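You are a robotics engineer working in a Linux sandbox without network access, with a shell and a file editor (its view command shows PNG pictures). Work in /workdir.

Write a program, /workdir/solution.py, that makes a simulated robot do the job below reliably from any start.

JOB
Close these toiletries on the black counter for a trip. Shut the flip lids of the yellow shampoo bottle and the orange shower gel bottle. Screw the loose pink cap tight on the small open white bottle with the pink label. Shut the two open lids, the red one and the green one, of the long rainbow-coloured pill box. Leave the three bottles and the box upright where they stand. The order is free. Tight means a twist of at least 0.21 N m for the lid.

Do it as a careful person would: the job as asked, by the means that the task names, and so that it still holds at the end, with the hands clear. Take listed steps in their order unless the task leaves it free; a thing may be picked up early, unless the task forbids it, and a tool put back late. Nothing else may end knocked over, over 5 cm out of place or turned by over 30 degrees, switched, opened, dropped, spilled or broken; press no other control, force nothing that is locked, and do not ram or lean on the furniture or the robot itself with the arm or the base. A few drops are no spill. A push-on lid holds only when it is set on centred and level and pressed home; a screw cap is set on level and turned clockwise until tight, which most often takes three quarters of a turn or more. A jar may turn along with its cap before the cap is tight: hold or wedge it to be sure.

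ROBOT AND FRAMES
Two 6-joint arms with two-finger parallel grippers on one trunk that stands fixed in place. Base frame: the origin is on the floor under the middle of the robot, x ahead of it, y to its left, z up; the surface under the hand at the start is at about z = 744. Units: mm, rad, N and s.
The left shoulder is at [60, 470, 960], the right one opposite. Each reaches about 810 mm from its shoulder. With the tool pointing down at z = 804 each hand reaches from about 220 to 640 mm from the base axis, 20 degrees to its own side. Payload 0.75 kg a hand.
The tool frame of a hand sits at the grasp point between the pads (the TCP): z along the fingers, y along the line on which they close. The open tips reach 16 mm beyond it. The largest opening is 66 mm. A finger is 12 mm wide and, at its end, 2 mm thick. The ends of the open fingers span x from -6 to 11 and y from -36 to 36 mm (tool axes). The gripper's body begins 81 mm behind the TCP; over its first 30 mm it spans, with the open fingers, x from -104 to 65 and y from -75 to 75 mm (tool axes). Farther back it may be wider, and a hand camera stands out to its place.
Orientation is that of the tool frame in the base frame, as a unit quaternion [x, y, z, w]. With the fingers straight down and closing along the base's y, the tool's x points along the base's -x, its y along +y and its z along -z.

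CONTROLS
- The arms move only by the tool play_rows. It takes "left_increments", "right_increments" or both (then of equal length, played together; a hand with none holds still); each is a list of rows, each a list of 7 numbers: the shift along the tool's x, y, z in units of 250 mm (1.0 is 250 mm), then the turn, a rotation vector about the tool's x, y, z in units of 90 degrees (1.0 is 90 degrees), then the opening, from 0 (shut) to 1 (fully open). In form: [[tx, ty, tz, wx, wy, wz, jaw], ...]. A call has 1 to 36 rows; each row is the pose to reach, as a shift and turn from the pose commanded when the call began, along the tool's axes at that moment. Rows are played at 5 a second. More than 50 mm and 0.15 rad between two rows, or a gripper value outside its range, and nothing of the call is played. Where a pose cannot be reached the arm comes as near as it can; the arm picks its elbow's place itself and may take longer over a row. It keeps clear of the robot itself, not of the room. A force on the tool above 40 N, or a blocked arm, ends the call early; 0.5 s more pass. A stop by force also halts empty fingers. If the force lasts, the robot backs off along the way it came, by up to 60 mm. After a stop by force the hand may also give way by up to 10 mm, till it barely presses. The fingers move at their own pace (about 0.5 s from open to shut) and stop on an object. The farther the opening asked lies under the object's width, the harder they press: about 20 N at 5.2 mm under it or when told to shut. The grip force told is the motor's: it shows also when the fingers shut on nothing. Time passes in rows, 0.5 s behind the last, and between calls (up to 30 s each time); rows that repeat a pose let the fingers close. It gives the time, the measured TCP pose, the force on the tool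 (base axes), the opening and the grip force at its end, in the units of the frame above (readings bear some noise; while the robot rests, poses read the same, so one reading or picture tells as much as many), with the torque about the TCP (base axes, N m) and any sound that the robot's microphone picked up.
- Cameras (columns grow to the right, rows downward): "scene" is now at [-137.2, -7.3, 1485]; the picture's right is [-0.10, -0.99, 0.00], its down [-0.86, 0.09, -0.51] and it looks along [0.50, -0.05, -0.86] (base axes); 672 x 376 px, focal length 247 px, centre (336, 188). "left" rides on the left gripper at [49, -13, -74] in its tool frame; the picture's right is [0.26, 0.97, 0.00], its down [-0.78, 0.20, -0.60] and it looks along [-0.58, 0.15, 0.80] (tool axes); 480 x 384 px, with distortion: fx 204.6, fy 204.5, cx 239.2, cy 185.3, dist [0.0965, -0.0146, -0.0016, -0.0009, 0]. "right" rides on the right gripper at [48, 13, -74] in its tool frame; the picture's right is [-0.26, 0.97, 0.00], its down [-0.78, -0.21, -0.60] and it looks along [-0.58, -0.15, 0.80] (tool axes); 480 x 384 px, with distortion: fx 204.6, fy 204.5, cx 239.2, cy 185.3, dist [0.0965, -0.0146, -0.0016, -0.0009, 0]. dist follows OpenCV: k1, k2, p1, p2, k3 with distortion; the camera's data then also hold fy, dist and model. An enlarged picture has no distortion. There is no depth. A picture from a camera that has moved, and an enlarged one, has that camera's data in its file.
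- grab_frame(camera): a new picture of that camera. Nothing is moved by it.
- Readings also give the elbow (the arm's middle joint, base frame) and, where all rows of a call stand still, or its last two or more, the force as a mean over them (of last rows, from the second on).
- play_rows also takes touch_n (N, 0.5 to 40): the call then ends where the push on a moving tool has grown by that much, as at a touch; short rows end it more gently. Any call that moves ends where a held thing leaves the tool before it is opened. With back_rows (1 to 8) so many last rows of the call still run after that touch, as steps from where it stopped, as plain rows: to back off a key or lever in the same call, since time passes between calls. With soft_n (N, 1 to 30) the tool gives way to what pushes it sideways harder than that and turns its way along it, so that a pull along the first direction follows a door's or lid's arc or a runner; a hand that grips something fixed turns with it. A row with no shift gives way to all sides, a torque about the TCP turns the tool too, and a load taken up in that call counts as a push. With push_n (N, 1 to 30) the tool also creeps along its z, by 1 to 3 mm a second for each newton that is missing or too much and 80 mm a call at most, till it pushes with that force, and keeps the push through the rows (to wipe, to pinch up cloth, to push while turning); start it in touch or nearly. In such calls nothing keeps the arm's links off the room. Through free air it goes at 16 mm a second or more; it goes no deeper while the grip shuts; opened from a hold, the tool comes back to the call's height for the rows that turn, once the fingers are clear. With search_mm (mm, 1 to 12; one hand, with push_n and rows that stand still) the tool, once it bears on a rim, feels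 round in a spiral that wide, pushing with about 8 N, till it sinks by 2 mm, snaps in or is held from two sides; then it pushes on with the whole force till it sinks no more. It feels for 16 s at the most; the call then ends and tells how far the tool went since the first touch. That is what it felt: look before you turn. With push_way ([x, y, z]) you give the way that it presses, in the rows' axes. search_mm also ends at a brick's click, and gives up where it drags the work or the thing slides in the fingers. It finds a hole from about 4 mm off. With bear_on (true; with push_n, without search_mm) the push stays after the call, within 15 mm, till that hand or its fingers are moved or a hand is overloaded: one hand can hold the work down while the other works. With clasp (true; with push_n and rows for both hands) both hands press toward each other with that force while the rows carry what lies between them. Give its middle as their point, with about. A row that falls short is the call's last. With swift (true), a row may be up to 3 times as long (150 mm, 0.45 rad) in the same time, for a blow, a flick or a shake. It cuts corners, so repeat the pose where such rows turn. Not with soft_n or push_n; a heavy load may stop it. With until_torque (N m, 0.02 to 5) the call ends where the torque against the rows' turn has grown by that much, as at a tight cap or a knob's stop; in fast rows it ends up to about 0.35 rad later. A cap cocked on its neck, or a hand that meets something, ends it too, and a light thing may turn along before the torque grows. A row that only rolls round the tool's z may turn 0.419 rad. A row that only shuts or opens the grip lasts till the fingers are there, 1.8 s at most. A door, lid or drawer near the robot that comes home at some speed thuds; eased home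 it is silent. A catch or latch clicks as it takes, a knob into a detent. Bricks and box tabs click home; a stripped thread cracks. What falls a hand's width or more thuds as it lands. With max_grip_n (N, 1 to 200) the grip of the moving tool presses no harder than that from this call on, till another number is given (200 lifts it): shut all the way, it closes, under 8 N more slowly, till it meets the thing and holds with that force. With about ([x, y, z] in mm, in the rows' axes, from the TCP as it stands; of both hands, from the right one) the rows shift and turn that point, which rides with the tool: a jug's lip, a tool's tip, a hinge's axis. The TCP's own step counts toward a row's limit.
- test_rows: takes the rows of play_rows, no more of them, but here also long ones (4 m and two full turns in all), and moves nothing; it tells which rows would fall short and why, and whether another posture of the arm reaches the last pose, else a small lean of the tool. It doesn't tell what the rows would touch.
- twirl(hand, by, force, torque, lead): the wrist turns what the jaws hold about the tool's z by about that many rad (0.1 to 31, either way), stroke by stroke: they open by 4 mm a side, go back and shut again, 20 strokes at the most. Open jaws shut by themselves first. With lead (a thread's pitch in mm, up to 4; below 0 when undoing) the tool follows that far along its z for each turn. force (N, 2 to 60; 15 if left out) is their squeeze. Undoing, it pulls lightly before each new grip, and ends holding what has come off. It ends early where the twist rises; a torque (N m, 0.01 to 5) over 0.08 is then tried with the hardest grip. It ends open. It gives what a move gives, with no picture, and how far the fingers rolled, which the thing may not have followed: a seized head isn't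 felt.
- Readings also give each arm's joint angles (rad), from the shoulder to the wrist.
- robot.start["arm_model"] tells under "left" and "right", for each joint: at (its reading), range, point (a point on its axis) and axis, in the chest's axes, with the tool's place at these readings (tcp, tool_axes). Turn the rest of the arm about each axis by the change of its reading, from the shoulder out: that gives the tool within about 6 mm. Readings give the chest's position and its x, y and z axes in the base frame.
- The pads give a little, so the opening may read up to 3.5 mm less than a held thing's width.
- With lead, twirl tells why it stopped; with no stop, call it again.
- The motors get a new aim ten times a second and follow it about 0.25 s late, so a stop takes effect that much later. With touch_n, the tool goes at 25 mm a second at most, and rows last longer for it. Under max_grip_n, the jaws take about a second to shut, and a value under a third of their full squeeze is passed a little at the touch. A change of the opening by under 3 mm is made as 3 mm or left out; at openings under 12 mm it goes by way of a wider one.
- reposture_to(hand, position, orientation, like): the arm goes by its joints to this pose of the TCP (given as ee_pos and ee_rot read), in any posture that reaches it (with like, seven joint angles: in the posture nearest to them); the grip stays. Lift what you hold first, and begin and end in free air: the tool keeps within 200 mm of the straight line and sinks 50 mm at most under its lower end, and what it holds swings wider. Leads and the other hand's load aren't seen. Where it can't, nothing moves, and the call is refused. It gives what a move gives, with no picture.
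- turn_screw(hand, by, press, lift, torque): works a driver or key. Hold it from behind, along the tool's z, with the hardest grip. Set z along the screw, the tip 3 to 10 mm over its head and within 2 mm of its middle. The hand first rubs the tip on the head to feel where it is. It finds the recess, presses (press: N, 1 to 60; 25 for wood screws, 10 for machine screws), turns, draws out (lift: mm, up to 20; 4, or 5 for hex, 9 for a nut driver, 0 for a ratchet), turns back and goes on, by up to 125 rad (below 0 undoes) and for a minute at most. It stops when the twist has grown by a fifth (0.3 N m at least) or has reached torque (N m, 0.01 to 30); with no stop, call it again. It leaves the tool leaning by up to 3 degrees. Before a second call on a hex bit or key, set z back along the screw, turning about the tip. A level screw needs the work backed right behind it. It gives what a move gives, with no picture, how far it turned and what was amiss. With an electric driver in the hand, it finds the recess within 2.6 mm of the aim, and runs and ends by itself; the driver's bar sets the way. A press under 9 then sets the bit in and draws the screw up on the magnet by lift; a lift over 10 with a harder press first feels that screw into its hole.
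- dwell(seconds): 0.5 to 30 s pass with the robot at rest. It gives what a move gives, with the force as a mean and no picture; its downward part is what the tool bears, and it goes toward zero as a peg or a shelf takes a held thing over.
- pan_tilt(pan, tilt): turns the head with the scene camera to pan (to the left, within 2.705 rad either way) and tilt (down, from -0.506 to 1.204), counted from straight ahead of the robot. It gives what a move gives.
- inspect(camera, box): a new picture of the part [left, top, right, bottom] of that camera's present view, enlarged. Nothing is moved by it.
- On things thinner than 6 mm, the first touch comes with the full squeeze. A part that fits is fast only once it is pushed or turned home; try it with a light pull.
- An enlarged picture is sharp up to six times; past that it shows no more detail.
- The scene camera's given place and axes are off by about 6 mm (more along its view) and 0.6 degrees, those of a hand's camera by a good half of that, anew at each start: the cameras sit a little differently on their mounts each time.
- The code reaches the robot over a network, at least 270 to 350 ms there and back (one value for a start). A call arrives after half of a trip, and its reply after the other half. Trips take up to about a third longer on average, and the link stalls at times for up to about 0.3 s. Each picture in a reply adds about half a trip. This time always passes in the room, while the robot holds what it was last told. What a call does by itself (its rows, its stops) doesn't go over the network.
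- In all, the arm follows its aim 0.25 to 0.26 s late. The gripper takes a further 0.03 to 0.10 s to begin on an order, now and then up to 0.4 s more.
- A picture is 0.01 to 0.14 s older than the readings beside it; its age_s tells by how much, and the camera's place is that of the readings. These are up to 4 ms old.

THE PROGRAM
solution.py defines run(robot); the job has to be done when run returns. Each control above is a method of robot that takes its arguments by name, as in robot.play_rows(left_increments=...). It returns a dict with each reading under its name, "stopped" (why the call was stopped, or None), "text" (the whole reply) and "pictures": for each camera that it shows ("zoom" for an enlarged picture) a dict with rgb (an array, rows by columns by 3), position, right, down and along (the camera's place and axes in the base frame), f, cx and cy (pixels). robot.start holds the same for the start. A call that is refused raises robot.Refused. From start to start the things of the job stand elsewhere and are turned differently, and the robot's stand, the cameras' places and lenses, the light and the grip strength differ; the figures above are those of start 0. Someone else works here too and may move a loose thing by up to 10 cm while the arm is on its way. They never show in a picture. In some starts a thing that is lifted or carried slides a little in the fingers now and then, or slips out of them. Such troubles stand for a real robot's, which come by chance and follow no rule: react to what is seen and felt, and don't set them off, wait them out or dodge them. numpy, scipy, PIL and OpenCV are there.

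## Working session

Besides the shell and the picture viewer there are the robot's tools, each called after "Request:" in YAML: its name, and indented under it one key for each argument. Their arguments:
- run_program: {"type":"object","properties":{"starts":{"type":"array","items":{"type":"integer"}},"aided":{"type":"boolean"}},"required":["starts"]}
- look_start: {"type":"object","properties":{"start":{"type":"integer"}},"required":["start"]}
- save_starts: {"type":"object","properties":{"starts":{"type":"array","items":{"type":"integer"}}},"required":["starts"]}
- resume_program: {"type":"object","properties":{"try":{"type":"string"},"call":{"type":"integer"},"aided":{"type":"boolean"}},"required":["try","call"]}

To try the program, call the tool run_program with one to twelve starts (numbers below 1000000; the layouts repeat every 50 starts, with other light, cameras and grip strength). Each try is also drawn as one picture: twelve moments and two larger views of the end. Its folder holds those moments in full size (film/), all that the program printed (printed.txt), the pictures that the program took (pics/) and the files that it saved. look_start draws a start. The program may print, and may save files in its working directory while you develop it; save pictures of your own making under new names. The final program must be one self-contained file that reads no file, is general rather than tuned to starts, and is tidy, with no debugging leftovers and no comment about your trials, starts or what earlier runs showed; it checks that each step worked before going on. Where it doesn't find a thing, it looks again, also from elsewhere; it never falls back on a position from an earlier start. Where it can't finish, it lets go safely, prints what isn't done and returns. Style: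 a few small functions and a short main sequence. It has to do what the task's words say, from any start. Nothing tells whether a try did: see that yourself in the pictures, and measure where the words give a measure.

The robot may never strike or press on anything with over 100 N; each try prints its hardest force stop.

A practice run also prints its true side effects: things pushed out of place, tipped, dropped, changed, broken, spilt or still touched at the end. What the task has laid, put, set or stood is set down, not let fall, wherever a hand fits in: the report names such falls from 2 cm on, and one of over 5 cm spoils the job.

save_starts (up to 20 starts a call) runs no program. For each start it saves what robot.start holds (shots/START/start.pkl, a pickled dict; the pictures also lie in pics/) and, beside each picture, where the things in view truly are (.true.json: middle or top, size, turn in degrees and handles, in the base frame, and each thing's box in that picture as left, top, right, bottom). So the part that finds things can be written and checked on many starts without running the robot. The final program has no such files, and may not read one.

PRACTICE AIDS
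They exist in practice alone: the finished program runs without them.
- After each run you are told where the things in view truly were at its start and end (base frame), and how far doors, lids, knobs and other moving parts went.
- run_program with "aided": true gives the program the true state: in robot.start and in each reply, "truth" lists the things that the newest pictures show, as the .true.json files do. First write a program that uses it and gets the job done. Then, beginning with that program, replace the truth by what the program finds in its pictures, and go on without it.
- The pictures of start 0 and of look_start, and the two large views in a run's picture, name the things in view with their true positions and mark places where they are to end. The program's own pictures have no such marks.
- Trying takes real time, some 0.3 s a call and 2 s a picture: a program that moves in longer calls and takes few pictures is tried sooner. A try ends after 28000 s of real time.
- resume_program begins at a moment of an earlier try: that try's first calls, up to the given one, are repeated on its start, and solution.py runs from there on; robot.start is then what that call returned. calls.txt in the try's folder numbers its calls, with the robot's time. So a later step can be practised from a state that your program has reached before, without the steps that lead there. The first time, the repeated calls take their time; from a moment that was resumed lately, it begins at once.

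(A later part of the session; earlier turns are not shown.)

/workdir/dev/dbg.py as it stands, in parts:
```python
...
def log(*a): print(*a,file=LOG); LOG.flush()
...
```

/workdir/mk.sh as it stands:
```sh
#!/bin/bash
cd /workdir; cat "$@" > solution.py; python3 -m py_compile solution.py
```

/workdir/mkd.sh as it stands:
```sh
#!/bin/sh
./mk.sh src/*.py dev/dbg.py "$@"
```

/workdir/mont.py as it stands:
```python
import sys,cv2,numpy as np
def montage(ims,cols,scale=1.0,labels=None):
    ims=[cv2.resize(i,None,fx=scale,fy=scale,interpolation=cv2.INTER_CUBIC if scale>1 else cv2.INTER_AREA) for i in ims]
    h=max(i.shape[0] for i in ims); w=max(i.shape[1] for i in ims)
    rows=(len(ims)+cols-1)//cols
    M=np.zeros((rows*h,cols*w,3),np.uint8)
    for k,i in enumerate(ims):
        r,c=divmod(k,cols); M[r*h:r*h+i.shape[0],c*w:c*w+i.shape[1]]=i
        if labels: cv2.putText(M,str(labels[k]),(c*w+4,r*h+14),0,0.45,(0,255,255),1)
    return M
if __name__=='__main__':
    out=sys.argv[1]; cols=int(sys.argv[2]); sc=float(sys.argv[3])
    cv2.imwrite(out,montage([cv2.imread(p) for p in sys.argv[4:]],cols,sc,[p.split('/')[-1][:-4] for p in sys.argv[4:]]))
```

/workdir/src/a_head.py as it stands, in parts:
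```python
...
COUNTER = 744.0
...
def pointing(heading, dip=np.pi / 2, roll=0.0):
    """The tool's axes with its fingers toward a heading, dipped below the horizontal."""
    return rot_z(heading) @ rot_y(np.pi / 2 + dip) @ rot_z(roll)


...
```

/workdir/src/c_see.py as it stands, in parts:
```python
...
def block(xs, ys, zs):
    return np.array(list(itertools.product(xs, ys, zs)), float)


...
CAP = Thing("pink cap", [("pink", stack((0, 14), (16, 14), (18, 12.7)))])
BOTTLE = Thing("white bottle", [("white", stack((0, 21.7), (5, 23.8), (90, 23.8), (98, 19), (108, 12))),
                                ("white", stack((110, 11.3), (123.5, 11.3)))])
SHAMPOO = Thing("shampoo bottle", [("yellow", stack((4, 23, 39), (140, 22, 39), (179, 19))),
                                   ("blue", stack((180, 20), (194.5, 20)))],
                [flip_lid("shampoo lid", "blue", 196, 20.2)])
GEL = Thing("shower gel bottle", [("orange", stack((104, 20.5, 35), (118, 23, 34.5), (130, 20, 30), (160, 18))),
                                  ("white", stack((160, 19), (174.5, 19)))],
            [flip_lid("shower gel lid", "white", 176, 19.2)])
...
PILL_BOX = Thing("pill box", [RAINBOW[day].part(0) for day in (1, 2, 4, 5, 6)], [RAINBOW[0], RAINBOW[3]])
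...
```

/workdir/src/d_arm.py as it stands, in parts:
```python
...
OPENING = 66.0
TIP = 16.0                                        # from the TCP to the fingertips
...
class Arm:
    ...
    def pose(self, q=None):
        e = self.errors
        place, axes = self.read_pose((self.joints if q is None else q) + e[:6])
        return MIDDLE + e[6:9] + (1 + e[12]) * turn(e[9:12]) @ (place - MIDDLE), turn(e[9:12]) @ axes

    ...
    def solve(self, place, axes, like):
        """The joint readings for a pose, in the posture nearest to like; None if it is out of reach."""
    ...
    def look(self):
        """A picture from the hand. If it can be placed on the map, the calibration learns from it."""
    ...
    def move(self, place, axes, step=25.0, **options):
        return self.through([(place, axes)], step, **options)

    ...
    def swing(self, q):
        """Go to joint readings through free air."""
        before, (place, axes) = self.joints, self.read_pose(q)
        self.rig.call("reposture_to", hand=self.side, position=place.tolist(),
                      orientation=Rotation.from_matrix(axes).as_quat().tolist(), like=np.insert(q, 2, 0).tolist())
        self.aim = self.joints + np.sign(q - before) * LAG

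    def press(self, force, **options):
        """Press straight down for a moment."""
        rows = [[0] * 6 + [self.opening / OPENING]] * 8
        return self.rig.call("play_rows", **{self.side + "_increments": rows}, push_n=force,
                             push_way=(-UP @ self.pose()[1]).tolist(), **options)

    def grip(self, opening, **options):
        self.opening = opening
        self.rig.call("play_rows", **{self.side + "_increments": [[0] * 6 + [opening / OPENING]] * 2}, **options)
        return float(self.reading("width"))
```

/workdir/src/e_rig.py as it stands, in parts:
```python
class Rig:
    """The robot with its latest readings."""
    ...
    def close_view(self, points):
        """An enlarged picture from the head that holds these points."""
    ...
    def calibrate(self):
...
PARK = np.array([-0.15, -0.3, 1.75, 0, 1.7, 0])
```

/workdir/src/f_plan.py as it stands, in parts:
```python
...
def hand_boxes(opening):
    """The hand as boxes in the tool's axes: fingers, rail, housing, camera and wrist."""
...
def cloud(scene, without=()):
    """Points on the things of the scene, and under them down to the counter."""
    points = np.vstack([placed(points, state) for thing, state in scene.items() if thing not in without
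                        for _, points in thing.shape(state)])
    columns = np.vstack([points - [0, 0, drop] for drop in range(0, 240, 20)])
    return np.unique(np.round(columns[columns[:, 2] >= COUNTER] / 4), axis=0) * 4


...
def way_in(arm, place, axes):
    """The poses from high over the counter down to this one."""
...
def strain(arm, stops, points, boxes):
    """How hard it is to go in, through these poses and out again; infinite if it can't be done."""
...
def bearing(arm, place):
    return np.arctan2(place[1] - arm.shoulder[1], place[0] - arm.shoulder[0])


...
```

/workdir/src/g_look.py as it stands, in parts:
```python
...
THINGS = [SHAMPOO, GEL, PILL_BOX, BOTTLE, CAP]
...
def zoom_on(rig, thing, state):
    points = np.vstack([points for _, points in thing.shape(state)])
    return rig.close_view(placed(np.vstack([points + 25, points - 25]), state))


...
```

View /workdir/tmp/m.png

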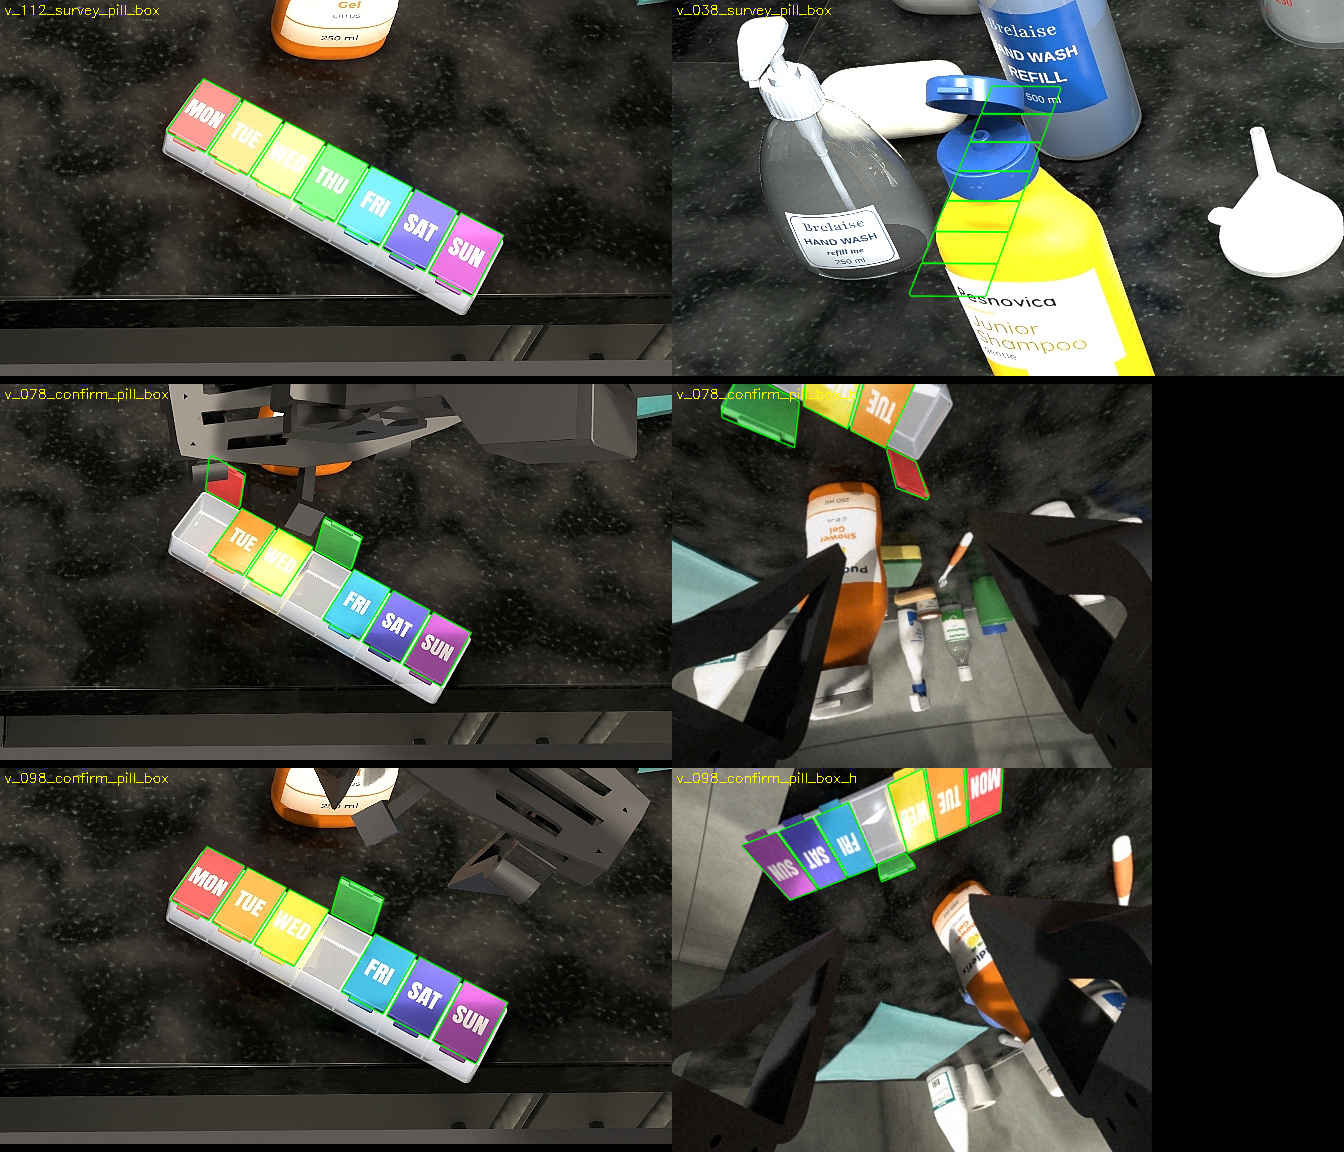

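```bash
cd /workdir && python3 mont.py tmp/m.png 2 1 runs/007_start7/pics/043_zoom.png runs/007_start7/v_037* runs/007_start{0,1,2,4}/pics/043_zoom.png; for k in 0 1 2 4; do echo == $k; grep -E "click|TRUTH|TROUBLE|confirm|survey" runs/007_start$k/log.txt | awk 'NR<=5 || !/survey/' | cut -c1-140; done
```

```text
== 0
    036_survey_shampoo_bottle [442.  279.3] [-1.9 50.1] 0.57
    037_survey_shower_gel_bottle [ 419.6 -178.1] [ 0.4 49.6] 0.66
    038_survey_pill_box [ 288.6 -105.2] [-171.3   79.2   79. ] 0.72
    039_survey_white_bottle [398.6 -55.7] [0.] 0.5
    040_survey_pink_cap [331.6  81.3] [0.] 0.72
    044_confirm_shampoo_bottle_h [442.1 279.5] [-0.8 43.4] 0.36
    044_confirm_shampoo_bottle [441.9 279.4] [-2.4 50. ] 0.57
#47 87.8 play_15 l [431.3 283.5 967.2] err [1.2 1.9 0.9] 0.5 tilt 14.7 F [16.3 -6.5  1.7] Mz 0.01 w 0.0  heard: click 
   TRUTH junior shampoo bottle flip lid [460.0, 290.0, 958.0] -> [450.0, 290.0, 944.0]  -0.0
    061_confirm_shower_gel_bottle_h [ 418.8 -177.5] [-1.5 46.8] 0.44
    061_confirm_shower_gel_bottle [ 419.5 -178. ] [ 0.  49.6] 0.66
#64 112.6 play_15 r [ 408.4 -180.5  946.2] err [ 0.8 -0.4  0. ] 0.4 tilt 14.6 F [14.3 10.5  1.4] Mz 0.04 w 0.0  heard: click 
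   TRUTH shower gel bottle flip lid [440.0, -170.0, 938.0] -> [430.0, -170.0, 924.0]  -0.0
    078_confirm_pill_box_h [ 288.8 -105.4] [-171.7   78.2   79.8] 0.21
    078_confirm_pill_box [ 288.6 -105.3] [-171.3   78.9   78.7] 0.82
   TRUTH pill box [297.0, -98.0, 755.0] -> [301.0, -93.0, 755.0] 99.0 
    098_confirm_pill_box_h [ 292.2 -100.3] [-170.9    1.2   78.7] 0.7
    098_confirm_pill_box [ 292.7 -100.5] [-171.    -5.1   79.6] 0.73
== 1
    036_survey_shampoo_bottle [458.7 241.4] [ 0.1 65.2] 0.51
    037_survey_shower_gel_bottle [ 436.5 -222.3] [-0.6 50.5] 0.67
    038_survey_pill_box [333.1 -61.3] [-53.3  81.9  81.1] 0.56
    039_survey_white_bottle [500.3   7.3] [0.] 0.47
    040_survey_pink_cap [346.8  40.3] [0.] 0.76
    044_confirm_shampoo_bottle_h [458.4 240.3] [-3.1 48.2] 0.28
    044_confirm_shampoo_bottle [458.8 241.3] [-0.8 65. ] 0.46
#47 88.4 play_15 l [447.8 243.2 966.8] err [ 1.1 -0.1  0.6] 0.3 tilt 14.5 F [16.3 -7.4  2.1] Mz -0.01 w 0.0  heard: click 
   TRUTH junior shampoo bottle flip lid [460.0, 240.0, 958.0] -> [450.0, 240.0, 944.0]  -0.0
    061_confirm_shower_gel_bottle_h [ 435.6 -220.9] [ 3.4 48.5] 0.45
    061_confirm_shower_gel_bottle [ 436.4 -222.2] [-0.7 50.3] 0.67
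#64 111.7 play_15 r [ 426.7 -224.3  948.1] err [ 2.4 -1.3  2. ] 0.8 tilt 14.9 F [15.1  8.1  2.3] Mz -0.02 w 0.0  heard: click 
   TRUTH shower gel bottle flip lid [440.0, -220.0, 938.0] -> [430.0, -220.0, 924.0]  -0.0
    078_confirm_pill_box_h [334.7 -60.7] [-53.6  78.8  85.9] 0.11
    078_confirm_pill_box [333.1 -61.1] [-53.4  81.7  81.1] 0.71
    098_confirm_pill_box_h [333.5 -60.9] [-54.2   7.5  77.7] 0.31
    098_confirm_pill_box [333.  -60.5] [-53.6   4.9  80.8] 0.74
== 2
    036_survey_shampoo_bottle [397.3 281.1] [ 0.  51.7] 0.55
    037_survey_shower_gel_bottle [ 381.8 -182.4] [-0.1 52.2] 0.66
    038_survey_pill_box [333.5 -60. ] [61.4 82.4 81.5] 0.72
    039_survey_white_bottle [408.   64.1] [0.] 0.4
    040_survey_pink_cap [287.8  79.4] [0.] 0.61
    044_confirm_shampoo_bottle_h [395.  280.1] [-2.3 49.9] 0.5
    044_confirm_shampoo_bottle [397.1 280.9] [-0.2 51.6] 0.55
#47 88.7 play_16 l [387.6 281.4 973.7] err [1.1 1.3 7. ] 1.3 tilt 1.2 F [14.  -6.7  9.8] Mz 0.02 w 0.0  heard: click 
   TRUTH junior shampoo bottle flip lid [410.0, 290.0, 958.0] -> [399.0, 290.0, 944.0]  -0.0
    061_confirm_shower_gel_bottle_h [ 379.8 -181.1] [-1.6 57.4] 0.33
    061_confirm_shower_gel_bottle [ 381.8 -182.4] [-0.1 52. ] 0.66
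#64 112.6 play_15 r [ 369.  -185.6  944.9] err [ 0.2 -1.8 -1.2] 0.4 tilt 14.4 F [1.9 0.7 6.7] Mz -0.01 w 0.0  heard: click 
   TRUTH shower gel bottle flip lid [390.0, -170.0, 938.0] -> [380.0, -170.0, 924.0]  -0.0
    078_confirm_pill_box_h [335.1 -62.2] [61.9 77.3 79.3] 0.4
    078_confirm_pill_box [333.4 -60. ] [61.4 82.3 81.4] 0.71
   TRUTH pill box [334.0, -48.0, 755.0] -> [334.0, -53.0, 755.0] -29.0 
    099_confirm_pill_box_h [331.4 -65.7] [61.2  0.3 79.6] 0.4
    099_confirm_pill_box [333.4 -64.4] [60.6 -5.5 81.3] 0.72
== 4
    036_survey_shampoo_bottle [512.  241.8] [-1.8 65. ] 0.49
    037_survey_shower_gel_bottle [ 495.7 -225. ] [-0.5 51.3] 0.62
    038_survey_pill_box [ 395.6 -201.8] [ 7.2 83.9 81.7] 0.64
    039_survey_white_bottle [511.2 -68. ] [0.] 0.4
    040_survey_pink_cap [401.7  38.6] [0.] 0.73
    044_confirm_shampoo_bottle_h [512.4 239.9] [-4.  46.7] 0.16
    044_confirm_shampoo_bottle [512.1 241.8] [-0.4 65.2] 0.44
#47 83.1 play_15 l [497.9 245.5 969.9] err [ 1.2 -0.   5.2] 0.8 tilt 29.4 F [15.8 -6.3  2.9] Mz -0.04 w 0.0  heard: click 
   TRUTH junior shampoo bottle flip lid [510.0, 240.0, 958.0] -> [500.0, 240.0, 944.0]  -0.0
    061_confirm_shower_gel_bottle_h [ 493.9 -222.5] [ 0.6 49.1] 0.35
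    061_confirm_shower_gel_bottle [ 495.7 -225. ] [-0.6 51.2] 0.63
#64 106.0 play_16 r [ 482.6 -222.9  948.2] err [0.2 1.5 2.1] 0.4 tilt 14.7 F [16.4  9.2  3.1] Mz 0.03 w 0.0  heard: click 
   TRUTH shower gel bottle flip lid [490.0, -220.0, 938.0] -> [480.0, -220.0, 924.0]  -0.0
    078_confirm_pill_box_h [ 396.4 -201.3] [ 7. 78. 83.] 0.13
    078_confirm_pill_box [ 395.8 -201.7] [ 6.8 82.4 81.1] 0.71
    098_confirm_pill_box_h [ 396.8 -201.4] [ 7.3  6.4 81.6] 0.51
    098_confirm_pill_box [ 396.  -200.6] [ 6.9 -2.5 81.1] 0.69[ WARN:0@0.020] global loadsave.cpp:275 findDecoder imread_('runs/007_start0/pics/043_zoom.png'): can't open/read file: check file path/integrity
[ WARN:0@0.020] global loadsave.cpp:275 findDecoder imread_('runs/007_start1/pics/043_zoom.png'): can't open/read file: check file path/integrity
[ WARN:0@0.020] global loadsave.cpp:275 findDecoder imread_('runs/007_start2/pics/043_zoom.png'): can't open/read file: check file path/integrity
Traceback (most recent call last):
  File "/workdir/mont.py", line 13, in <module>
    cv2.imwrite(out,montage([cv2.imread(p) for p in sys.argv[4:]],cols,sc,[p.split('/')[-1][:-4] for p in sys.argv[4:]]))
                    ~~~~~~~^^^^^^^^^^^^^^^^^^^^^^^^^^^^^^^^^^^^^^^^^^^^^^^^^^^^^^^^^^^^^^^^^^^^^^^^^^^^^^^^^^^^^^^^^^^^^
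  File "/workdir/mont.py", line 3, in montage
    ims=[cv2.resize(i,None,fx=scale,fy=scale,interpolation=cv2.INTER_CUBIC if scale>1 else cv2.INTER_AREA) for i in ims]
         ~~~~~~~~~~^^^^^^^^^^^^^^^^^^^^^^^^^^^^^^^^^^^^^^^^^^^^^^^^^^^^^^^^^^^^^^^^^^^^^^^^^^^^^^^^^^^^^^^
cv2.error: OpenCV(4.12.0) /io/opencv/modules/imgproc/src/resize.cpp:4208: error: (-215:Assertion failed) !ssize.empty() in function 'resize'
```

View /workdir/tmp/m.png

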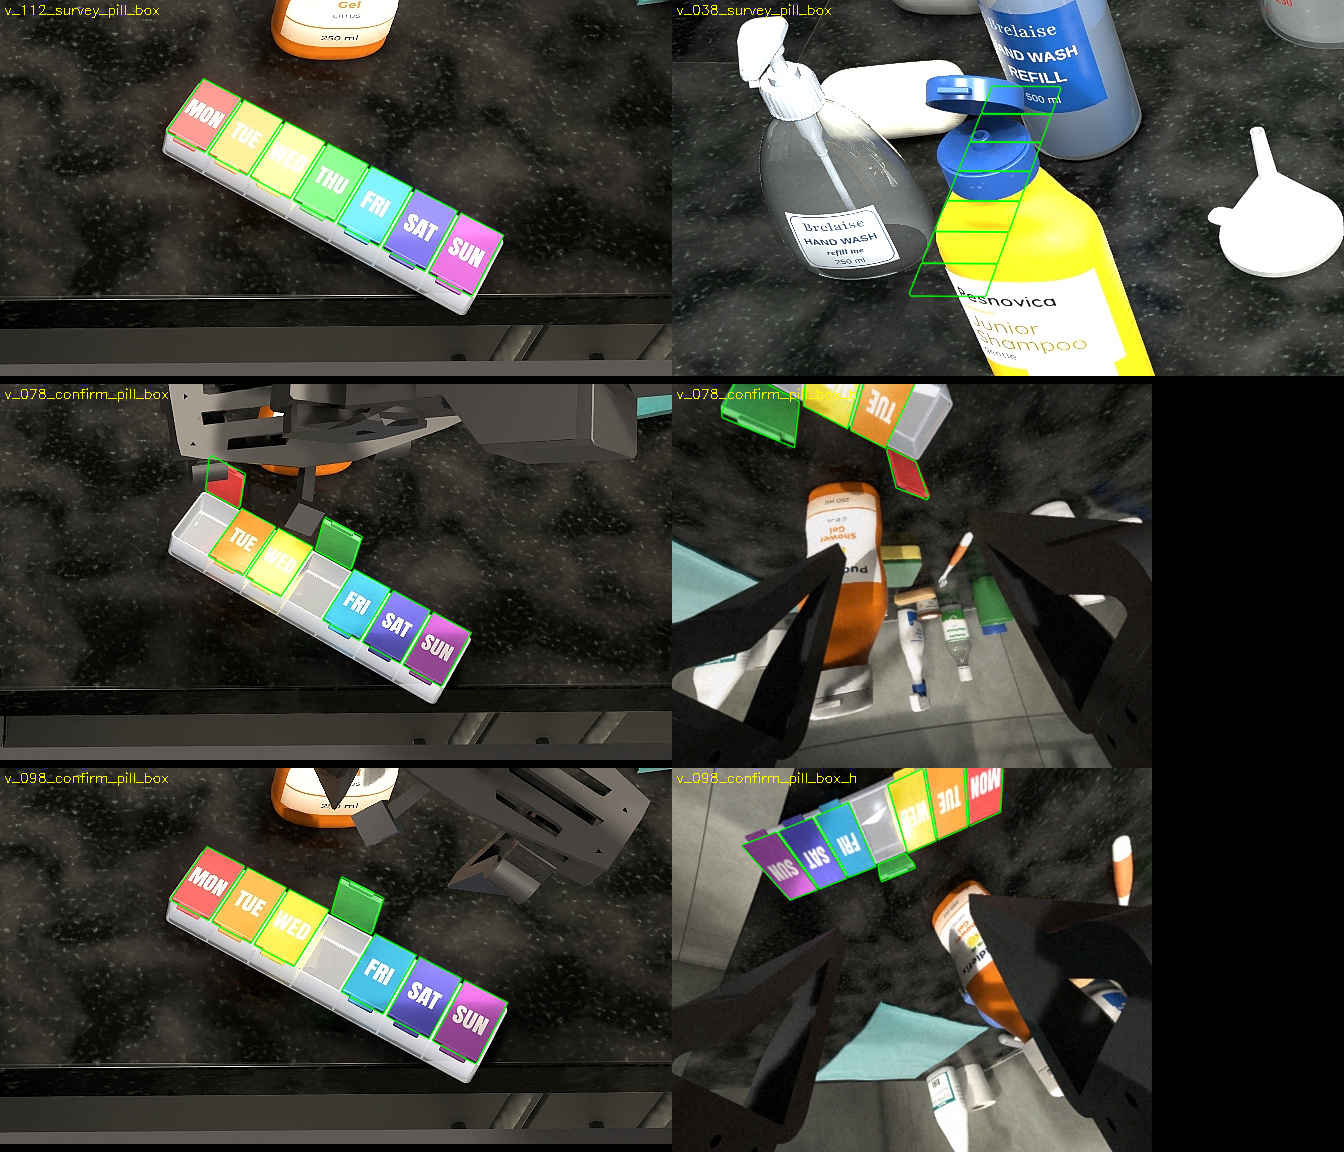

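```bash
cd /workdir && rm tmp/m.png; ls runs/007_start0/pics | tr '\n' ' '; echo; sed -n '/#41/,/#51/p' runs/007_start2/log.txt | cut -c1-170; sed -n '/#41/,/#51/p' runs/007_start4/log.txt | cut -c1-170; grep -h look runs/007_start2/log.txt; python3 mont.py tmp/m.png 2 1 runs/007_start7/pics/043_zoom.png runs/007_start7/v_037* runs/007_start1/v_036* runs/007_start2/v_039*
```

```text
000_left.json 000_left.png 000_right.json 000_right.png 000_scene.json 000_scene.png 005_scene.json 005_scene.png 006_zoom.json 006_zoom.png 007_zoom.json 007_zoom.png 008_zoom.json 008_zoom.png 009_zoom.json 009_zoom.png 011_left.json 011_left.png 014_left.json 014_left.png 017_left.json 017_left.png 020_left.json 020_left.png 022_left.json 022_left.png 025_left.json 025_left.png 029_right.json 029_right.png 031_right.json 031_right.png 034_right.json 034_right.png 037_right.json 037_right.png 039_right.json 039_right.png 042_right.json 042_right.png 044_zoom.json 044_zoom.png 045_zoom.json 045_zoom.png 047_zoom.json 047_zoom.png 048_zoom.json 048_zoom.png 050_zoom.json 050_zoom.png 051_zoom.json 051_zoom.png 055_left.json 055_left.png 056_zoom.json 056_zoom.png 067_zoom.json 067_zoom.png 068_zoom.json 068_zoom.png 069_zoom.json 069_zoom.png 070_zoom.json 070_zoom.png 071_zoom.json 071_zoom.png 072_zoom.json 072_zoom.png 076_right.json 076_right.png 077_zoom.json 077_zoom.png 087_zoom.json 087_zoom.png 088_zoom.json 088_zoom.png 090_zoom.json 090_zoom.png 091_zoom.json 091_zoom.png 092_zoom.json 092_zoom.png 093_zoom.json 093_zoom.png 097_right.json 097_right.png 098_zoom.json 098_zoom.png 112_zoom.json 112_zoom.png 113_zoom.json 113_zoom.png 114_zoom.json 114_zoom.png 115_zoom.json 115_zoom.png 116_zoom.json 116_zoom.png 117_zoom.json 117_zoom.png 121_right.json 121_right.png 122_zoom.json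 122_zoom.png 135_zoom.json 135_zoom.png 136_zoom.json 136_zoom.png 137_zoom.json 137_zoom.png 138_zoom.json 138_zoom.png 140_zoom.json 140_zoom.png 141_zoom.json 141_zoom.png 
#41 78.5 repos l [ 405.7  288.4 1045.7]  tilt 1.3 F [-15.    8.3  -6.2] Mz 0.03 w 65.9   
#42 79.5 play_1 l [ 415.2  279.9 1050.2] err [-0.3 -1.2 -0.4] 0.4 tilt 0.1 F [-16.    8.4  -8.4] Mz 0.03 w 65.9   
   look left predicted err [ 1.7 -0.5  3.8] [ 0.3 -0.1  0.1] after [ 0.9 -0.2  2.7] mount [-1.2  2.7  7.1]
    044_confirm_shampoo_bottle_h [395.  280.1] [-2.3 49.9] 0.5
    044_confirm_shampoo_bottle [397.1 280.9] [-0.2 51.6] 0.55
#45 83.1 play_2 l [ 415.2  279.3 1050.9]  tilt 0.1 F [-12.3   6.8  -7.2] Mz -0.03 w 0.0   
#46 84.6 play_3 l [414.7 279.  997.7] err [ 1.4 -1.1  2. ] 0.4 tilt 0.4 F [ 3.8 -0.8  7.3] Mz -0.04 w 0.0   
#47 88.7 play_16 l [387.6 281.4 973.7] err [1.1 1.3 7. ] 1.3 tilt 1.2 F [14.  -6.7  9.8] Mz 0.02 w 0.0  heard: click 
#48 91.2 play_8 l [387.9 281.3 974.6]  tilt 1.8 F [12.3 -5.4 13.5] Mz -0.02 w 0.0 {'push_n': 5}  
#49 93.1 play_5 l [ 385.6  281.8 1017.8] err [ -0.7  -0.2 -11.8] 1.4 tilt 0.4 F [ -1.1   1.1 -10.2] Mz -0.07 w 0.0   
#50 94.2 play_1 l [ 385.   281.7 1042.9] err [-1.3 -0.2  0.8] 0.3 tilt 1.9 F [  0.2   1.  -10.3] Mz 0.03 w 0.0   
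#51 96.0 repos l [ 320.2  493.8 1099.8]  tilt 1.0 F [13.4  2.1  6. ] Mz -0.02 w 0.0   
#41 73.7 repos l [ 502.3  261.9 1062.9]  tilt 27.0 F [-13.2   6.4  -6. ] Mz -0.02 w 66.0   
#42 74.8 play_1 l [ 510.7  255.  1042.6] err [ 1.6 -1.5  1.2] 0.3 tilt 28.9 F [ 3.2 -0.5  6.5] Mz -0.02 w 66.0   
   look left predicted err [-2.6 -2.1  3.1] [-0.1  0.3  0.1] after [-1.8 -0.5  1.8] mount [-1.5 -0.4  3.2]
    044_confirm_shampoo_bottle_h [512.4 239.9] [-4.  46.7] 0.16
    044_confirm_shampoo_bottle [512.1 241.8] [-0.4 65.2] 0.44
#45 77.8 play_2 l [ 511.7  255.6 1038.7]  tilt 28.7 F [-4.4  2.6  0.2] Mz 0.0 w 0.0   
#46 79.2 play_3 l [532.6 244.4 992.8] err [-0.  -0.  -0.2] 0.2 tilt 28.8 F [2.9 0.  5.9] Mz -0.05 w 0.0   
#47 83.1 play_15 l [497.9 245.5 969.9] err [ 1.2 -0.   5.2] 0.8 tilt 29.4 F [15.8 -6.3  2.9] Mz -0.04 w 0.0  heard: click 
#48 85.5 play_8 l [498.7 244.8 970.3]  tilt 31.0 F [12.2 -3.1 11.1] Mz -0.08 w 0.0 {'push_n': 5}  
#49 87.3 play_5 l [ 472.1  256.9 1000.9] err [ -1.3  -0.6 -16.5] 0.2 tilt 30.8 F [12.4 -6.1 -1.1] Mz 0.05 w 0.0   
#50 88.7 play_3 l [ 471.6  256.  1072.8] err [-1.8 -1.6 -0.7] 0.5 tilt 30.7 F [-1.9 -0.7 -8.6] Mz 0.04 w 0.0   
#51 90.5 repos l [ 331.3  514.2 1096.2]  tilt 3.8 F [12.4  0.5  6.2] Mz -0.02 w 0.0   
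   look left predicted err [ 1.  -2.9  4. ] [ 0.2  0.3 -0.2] after [ 0.  -0.4  1.9] mount [-1.5  2.6  6.2]
   look right predicted err [-2.5 -3.5 -5.4] [-0.1  0.2  0. ] after [-0.9 -1.  -3.3] mount [ 4.4  3.1 -8.2]
   look left predicted err [ 1.7 -0.5  3.8] [ 0.3 -0.1  0.1] after [ 0.9 -0.2  2.7] mount [-1.2  2.7  7.1]
   look right predicted err [-0.8  0.2 -1.8] [-0.2  0.1  0. ] after [-0.4  0.2 -1.4] mount [ 4.1  3.  -7.7]
   look left predicted err [4.4 3.3 7.8] [-0.1 -0.3 -0.4] after [1.4 0.3 2.7] mount [-1.2  2.   4.5]
   look right predicted err [-1.5  1.3 -1.5] [ 0.4 -0.5 -0.4] after [-0.4  0.3 -0.1] mount [ 3.9  3.  -6.6]
```

View /workdir/tmp/m.png

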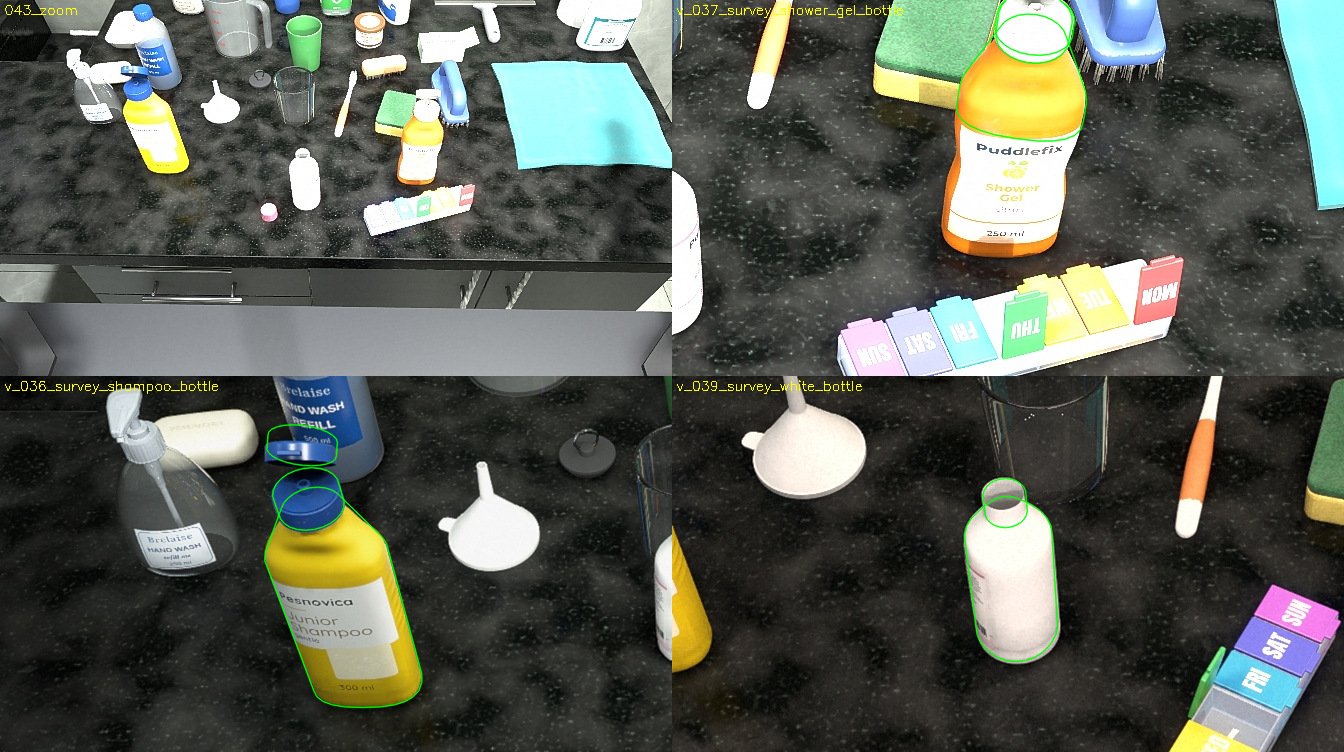

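```bash
cd /workdir && cat > dev/e6.py <<'E'
REC=[]
_call2=Rig.call
def _rec_call(self,control,**kw):
    r=_call2(self,control,**kw)
    if control in('grab_frame','inspect'):
        cam='zoom' if control=='inspect' else kw['camera']
        REC.append(dict(tag=getattr(self,'tag','cal'),cam=cam,pic=r['pictures'][cam],truth=r.get('truth'),left=self.left.joints,right=self.right.joints,
           lagl=self.left.aim-self.left.joints,lagr=self.right.aim-self.right.joints))
    return r
Rig.call=_rec_call
def run(robot):
    rig=Rig(robot); rig.calibrate(); rng=np.random.default_rng(int(robot.start['left_ee_pos'][0]*10))
    rig.tag='wide'; rig.close_view(block((200,600),(-400,420),(COUNTER,COUNTER+200)))
    T={t['name']:t for t in rig.state['truth']}
    g=np.array(T['shower gel bottle']['centre'][:2]); C=g-[90,-260]
    rig.scene={SHAMPOO:np.array([*(C+[110,200]),0,0.87]),GEL:np.array([*g,0,0.87]),
      PILL_BOX:np.array([*T['pill box']['centre'][:2],np.radians(T['pill box']['yaw']+90),1.4,1.4]),
      BOTTLE:np.array([*T['polish remover bottle']['centre'][:2],0]),CAP:np.array([*C,0])}
    for thing in THINGS:
        rig.tag=thing.name; zoom_on(rig,thing,rig.scene[thing])
    touches=[]
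    try:
      for arm in rig.arms:
        pts=cloud(rig.scene); n=0; rig.tag='extra'
        for _ in range(600):
            touch=n<2
            p=np.array([C[0]+rng.uniform(-50,50 if touch else 120),rng.uniform(-400,400),COUNTER+45 if touch else rng.uniform(820,960)])
            R=pointing(bearing(arm,p)+rng.uniform(-.7,.7),np.pi/2 if n<4 else rng.uniform(0.7,1.4),rng.uniform(-2.8,2.8))
            if R[2,0]<-0.6 or strain(arm,[(p-[0,0,30*touch],R)],pts,hand_boxes(66))>1.5: continue
            high,near,_=way_in(arm,p,R)
            arm.swing(arm.solve(*high,PARK)); arm.opening=OPENING; arm.move(*near); arm.look()
            if touch:
                arm.grip(0); arm.move(p-[0,0,17],R); arm.move(p-[0,0,45],R,step=2,touch_n=4); arm.press(3)
                touches.append((arm.side,arm.joints)); log('TOUCH',arm.pose()[0][2]-TIP-COUNTER)
                arm.move(arm.pose()[0]+[0,0,40],R); arm.opening=OPENING
            else:
                arm.move(p,R); arm.look()
            arm.move(*near); arm.move(*high); n+=1
            if n==6: break
        arm.swing(PARK)
    finally:
        pickle.dump(dict(start=robot.start,rec=REC,touches=touches,scene={t.name:s for t,s in rig.scene.items()}),open('rec.pkl','wb'))
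E
./mkd.sh dev/e6.py
```

```text
(no output)
```

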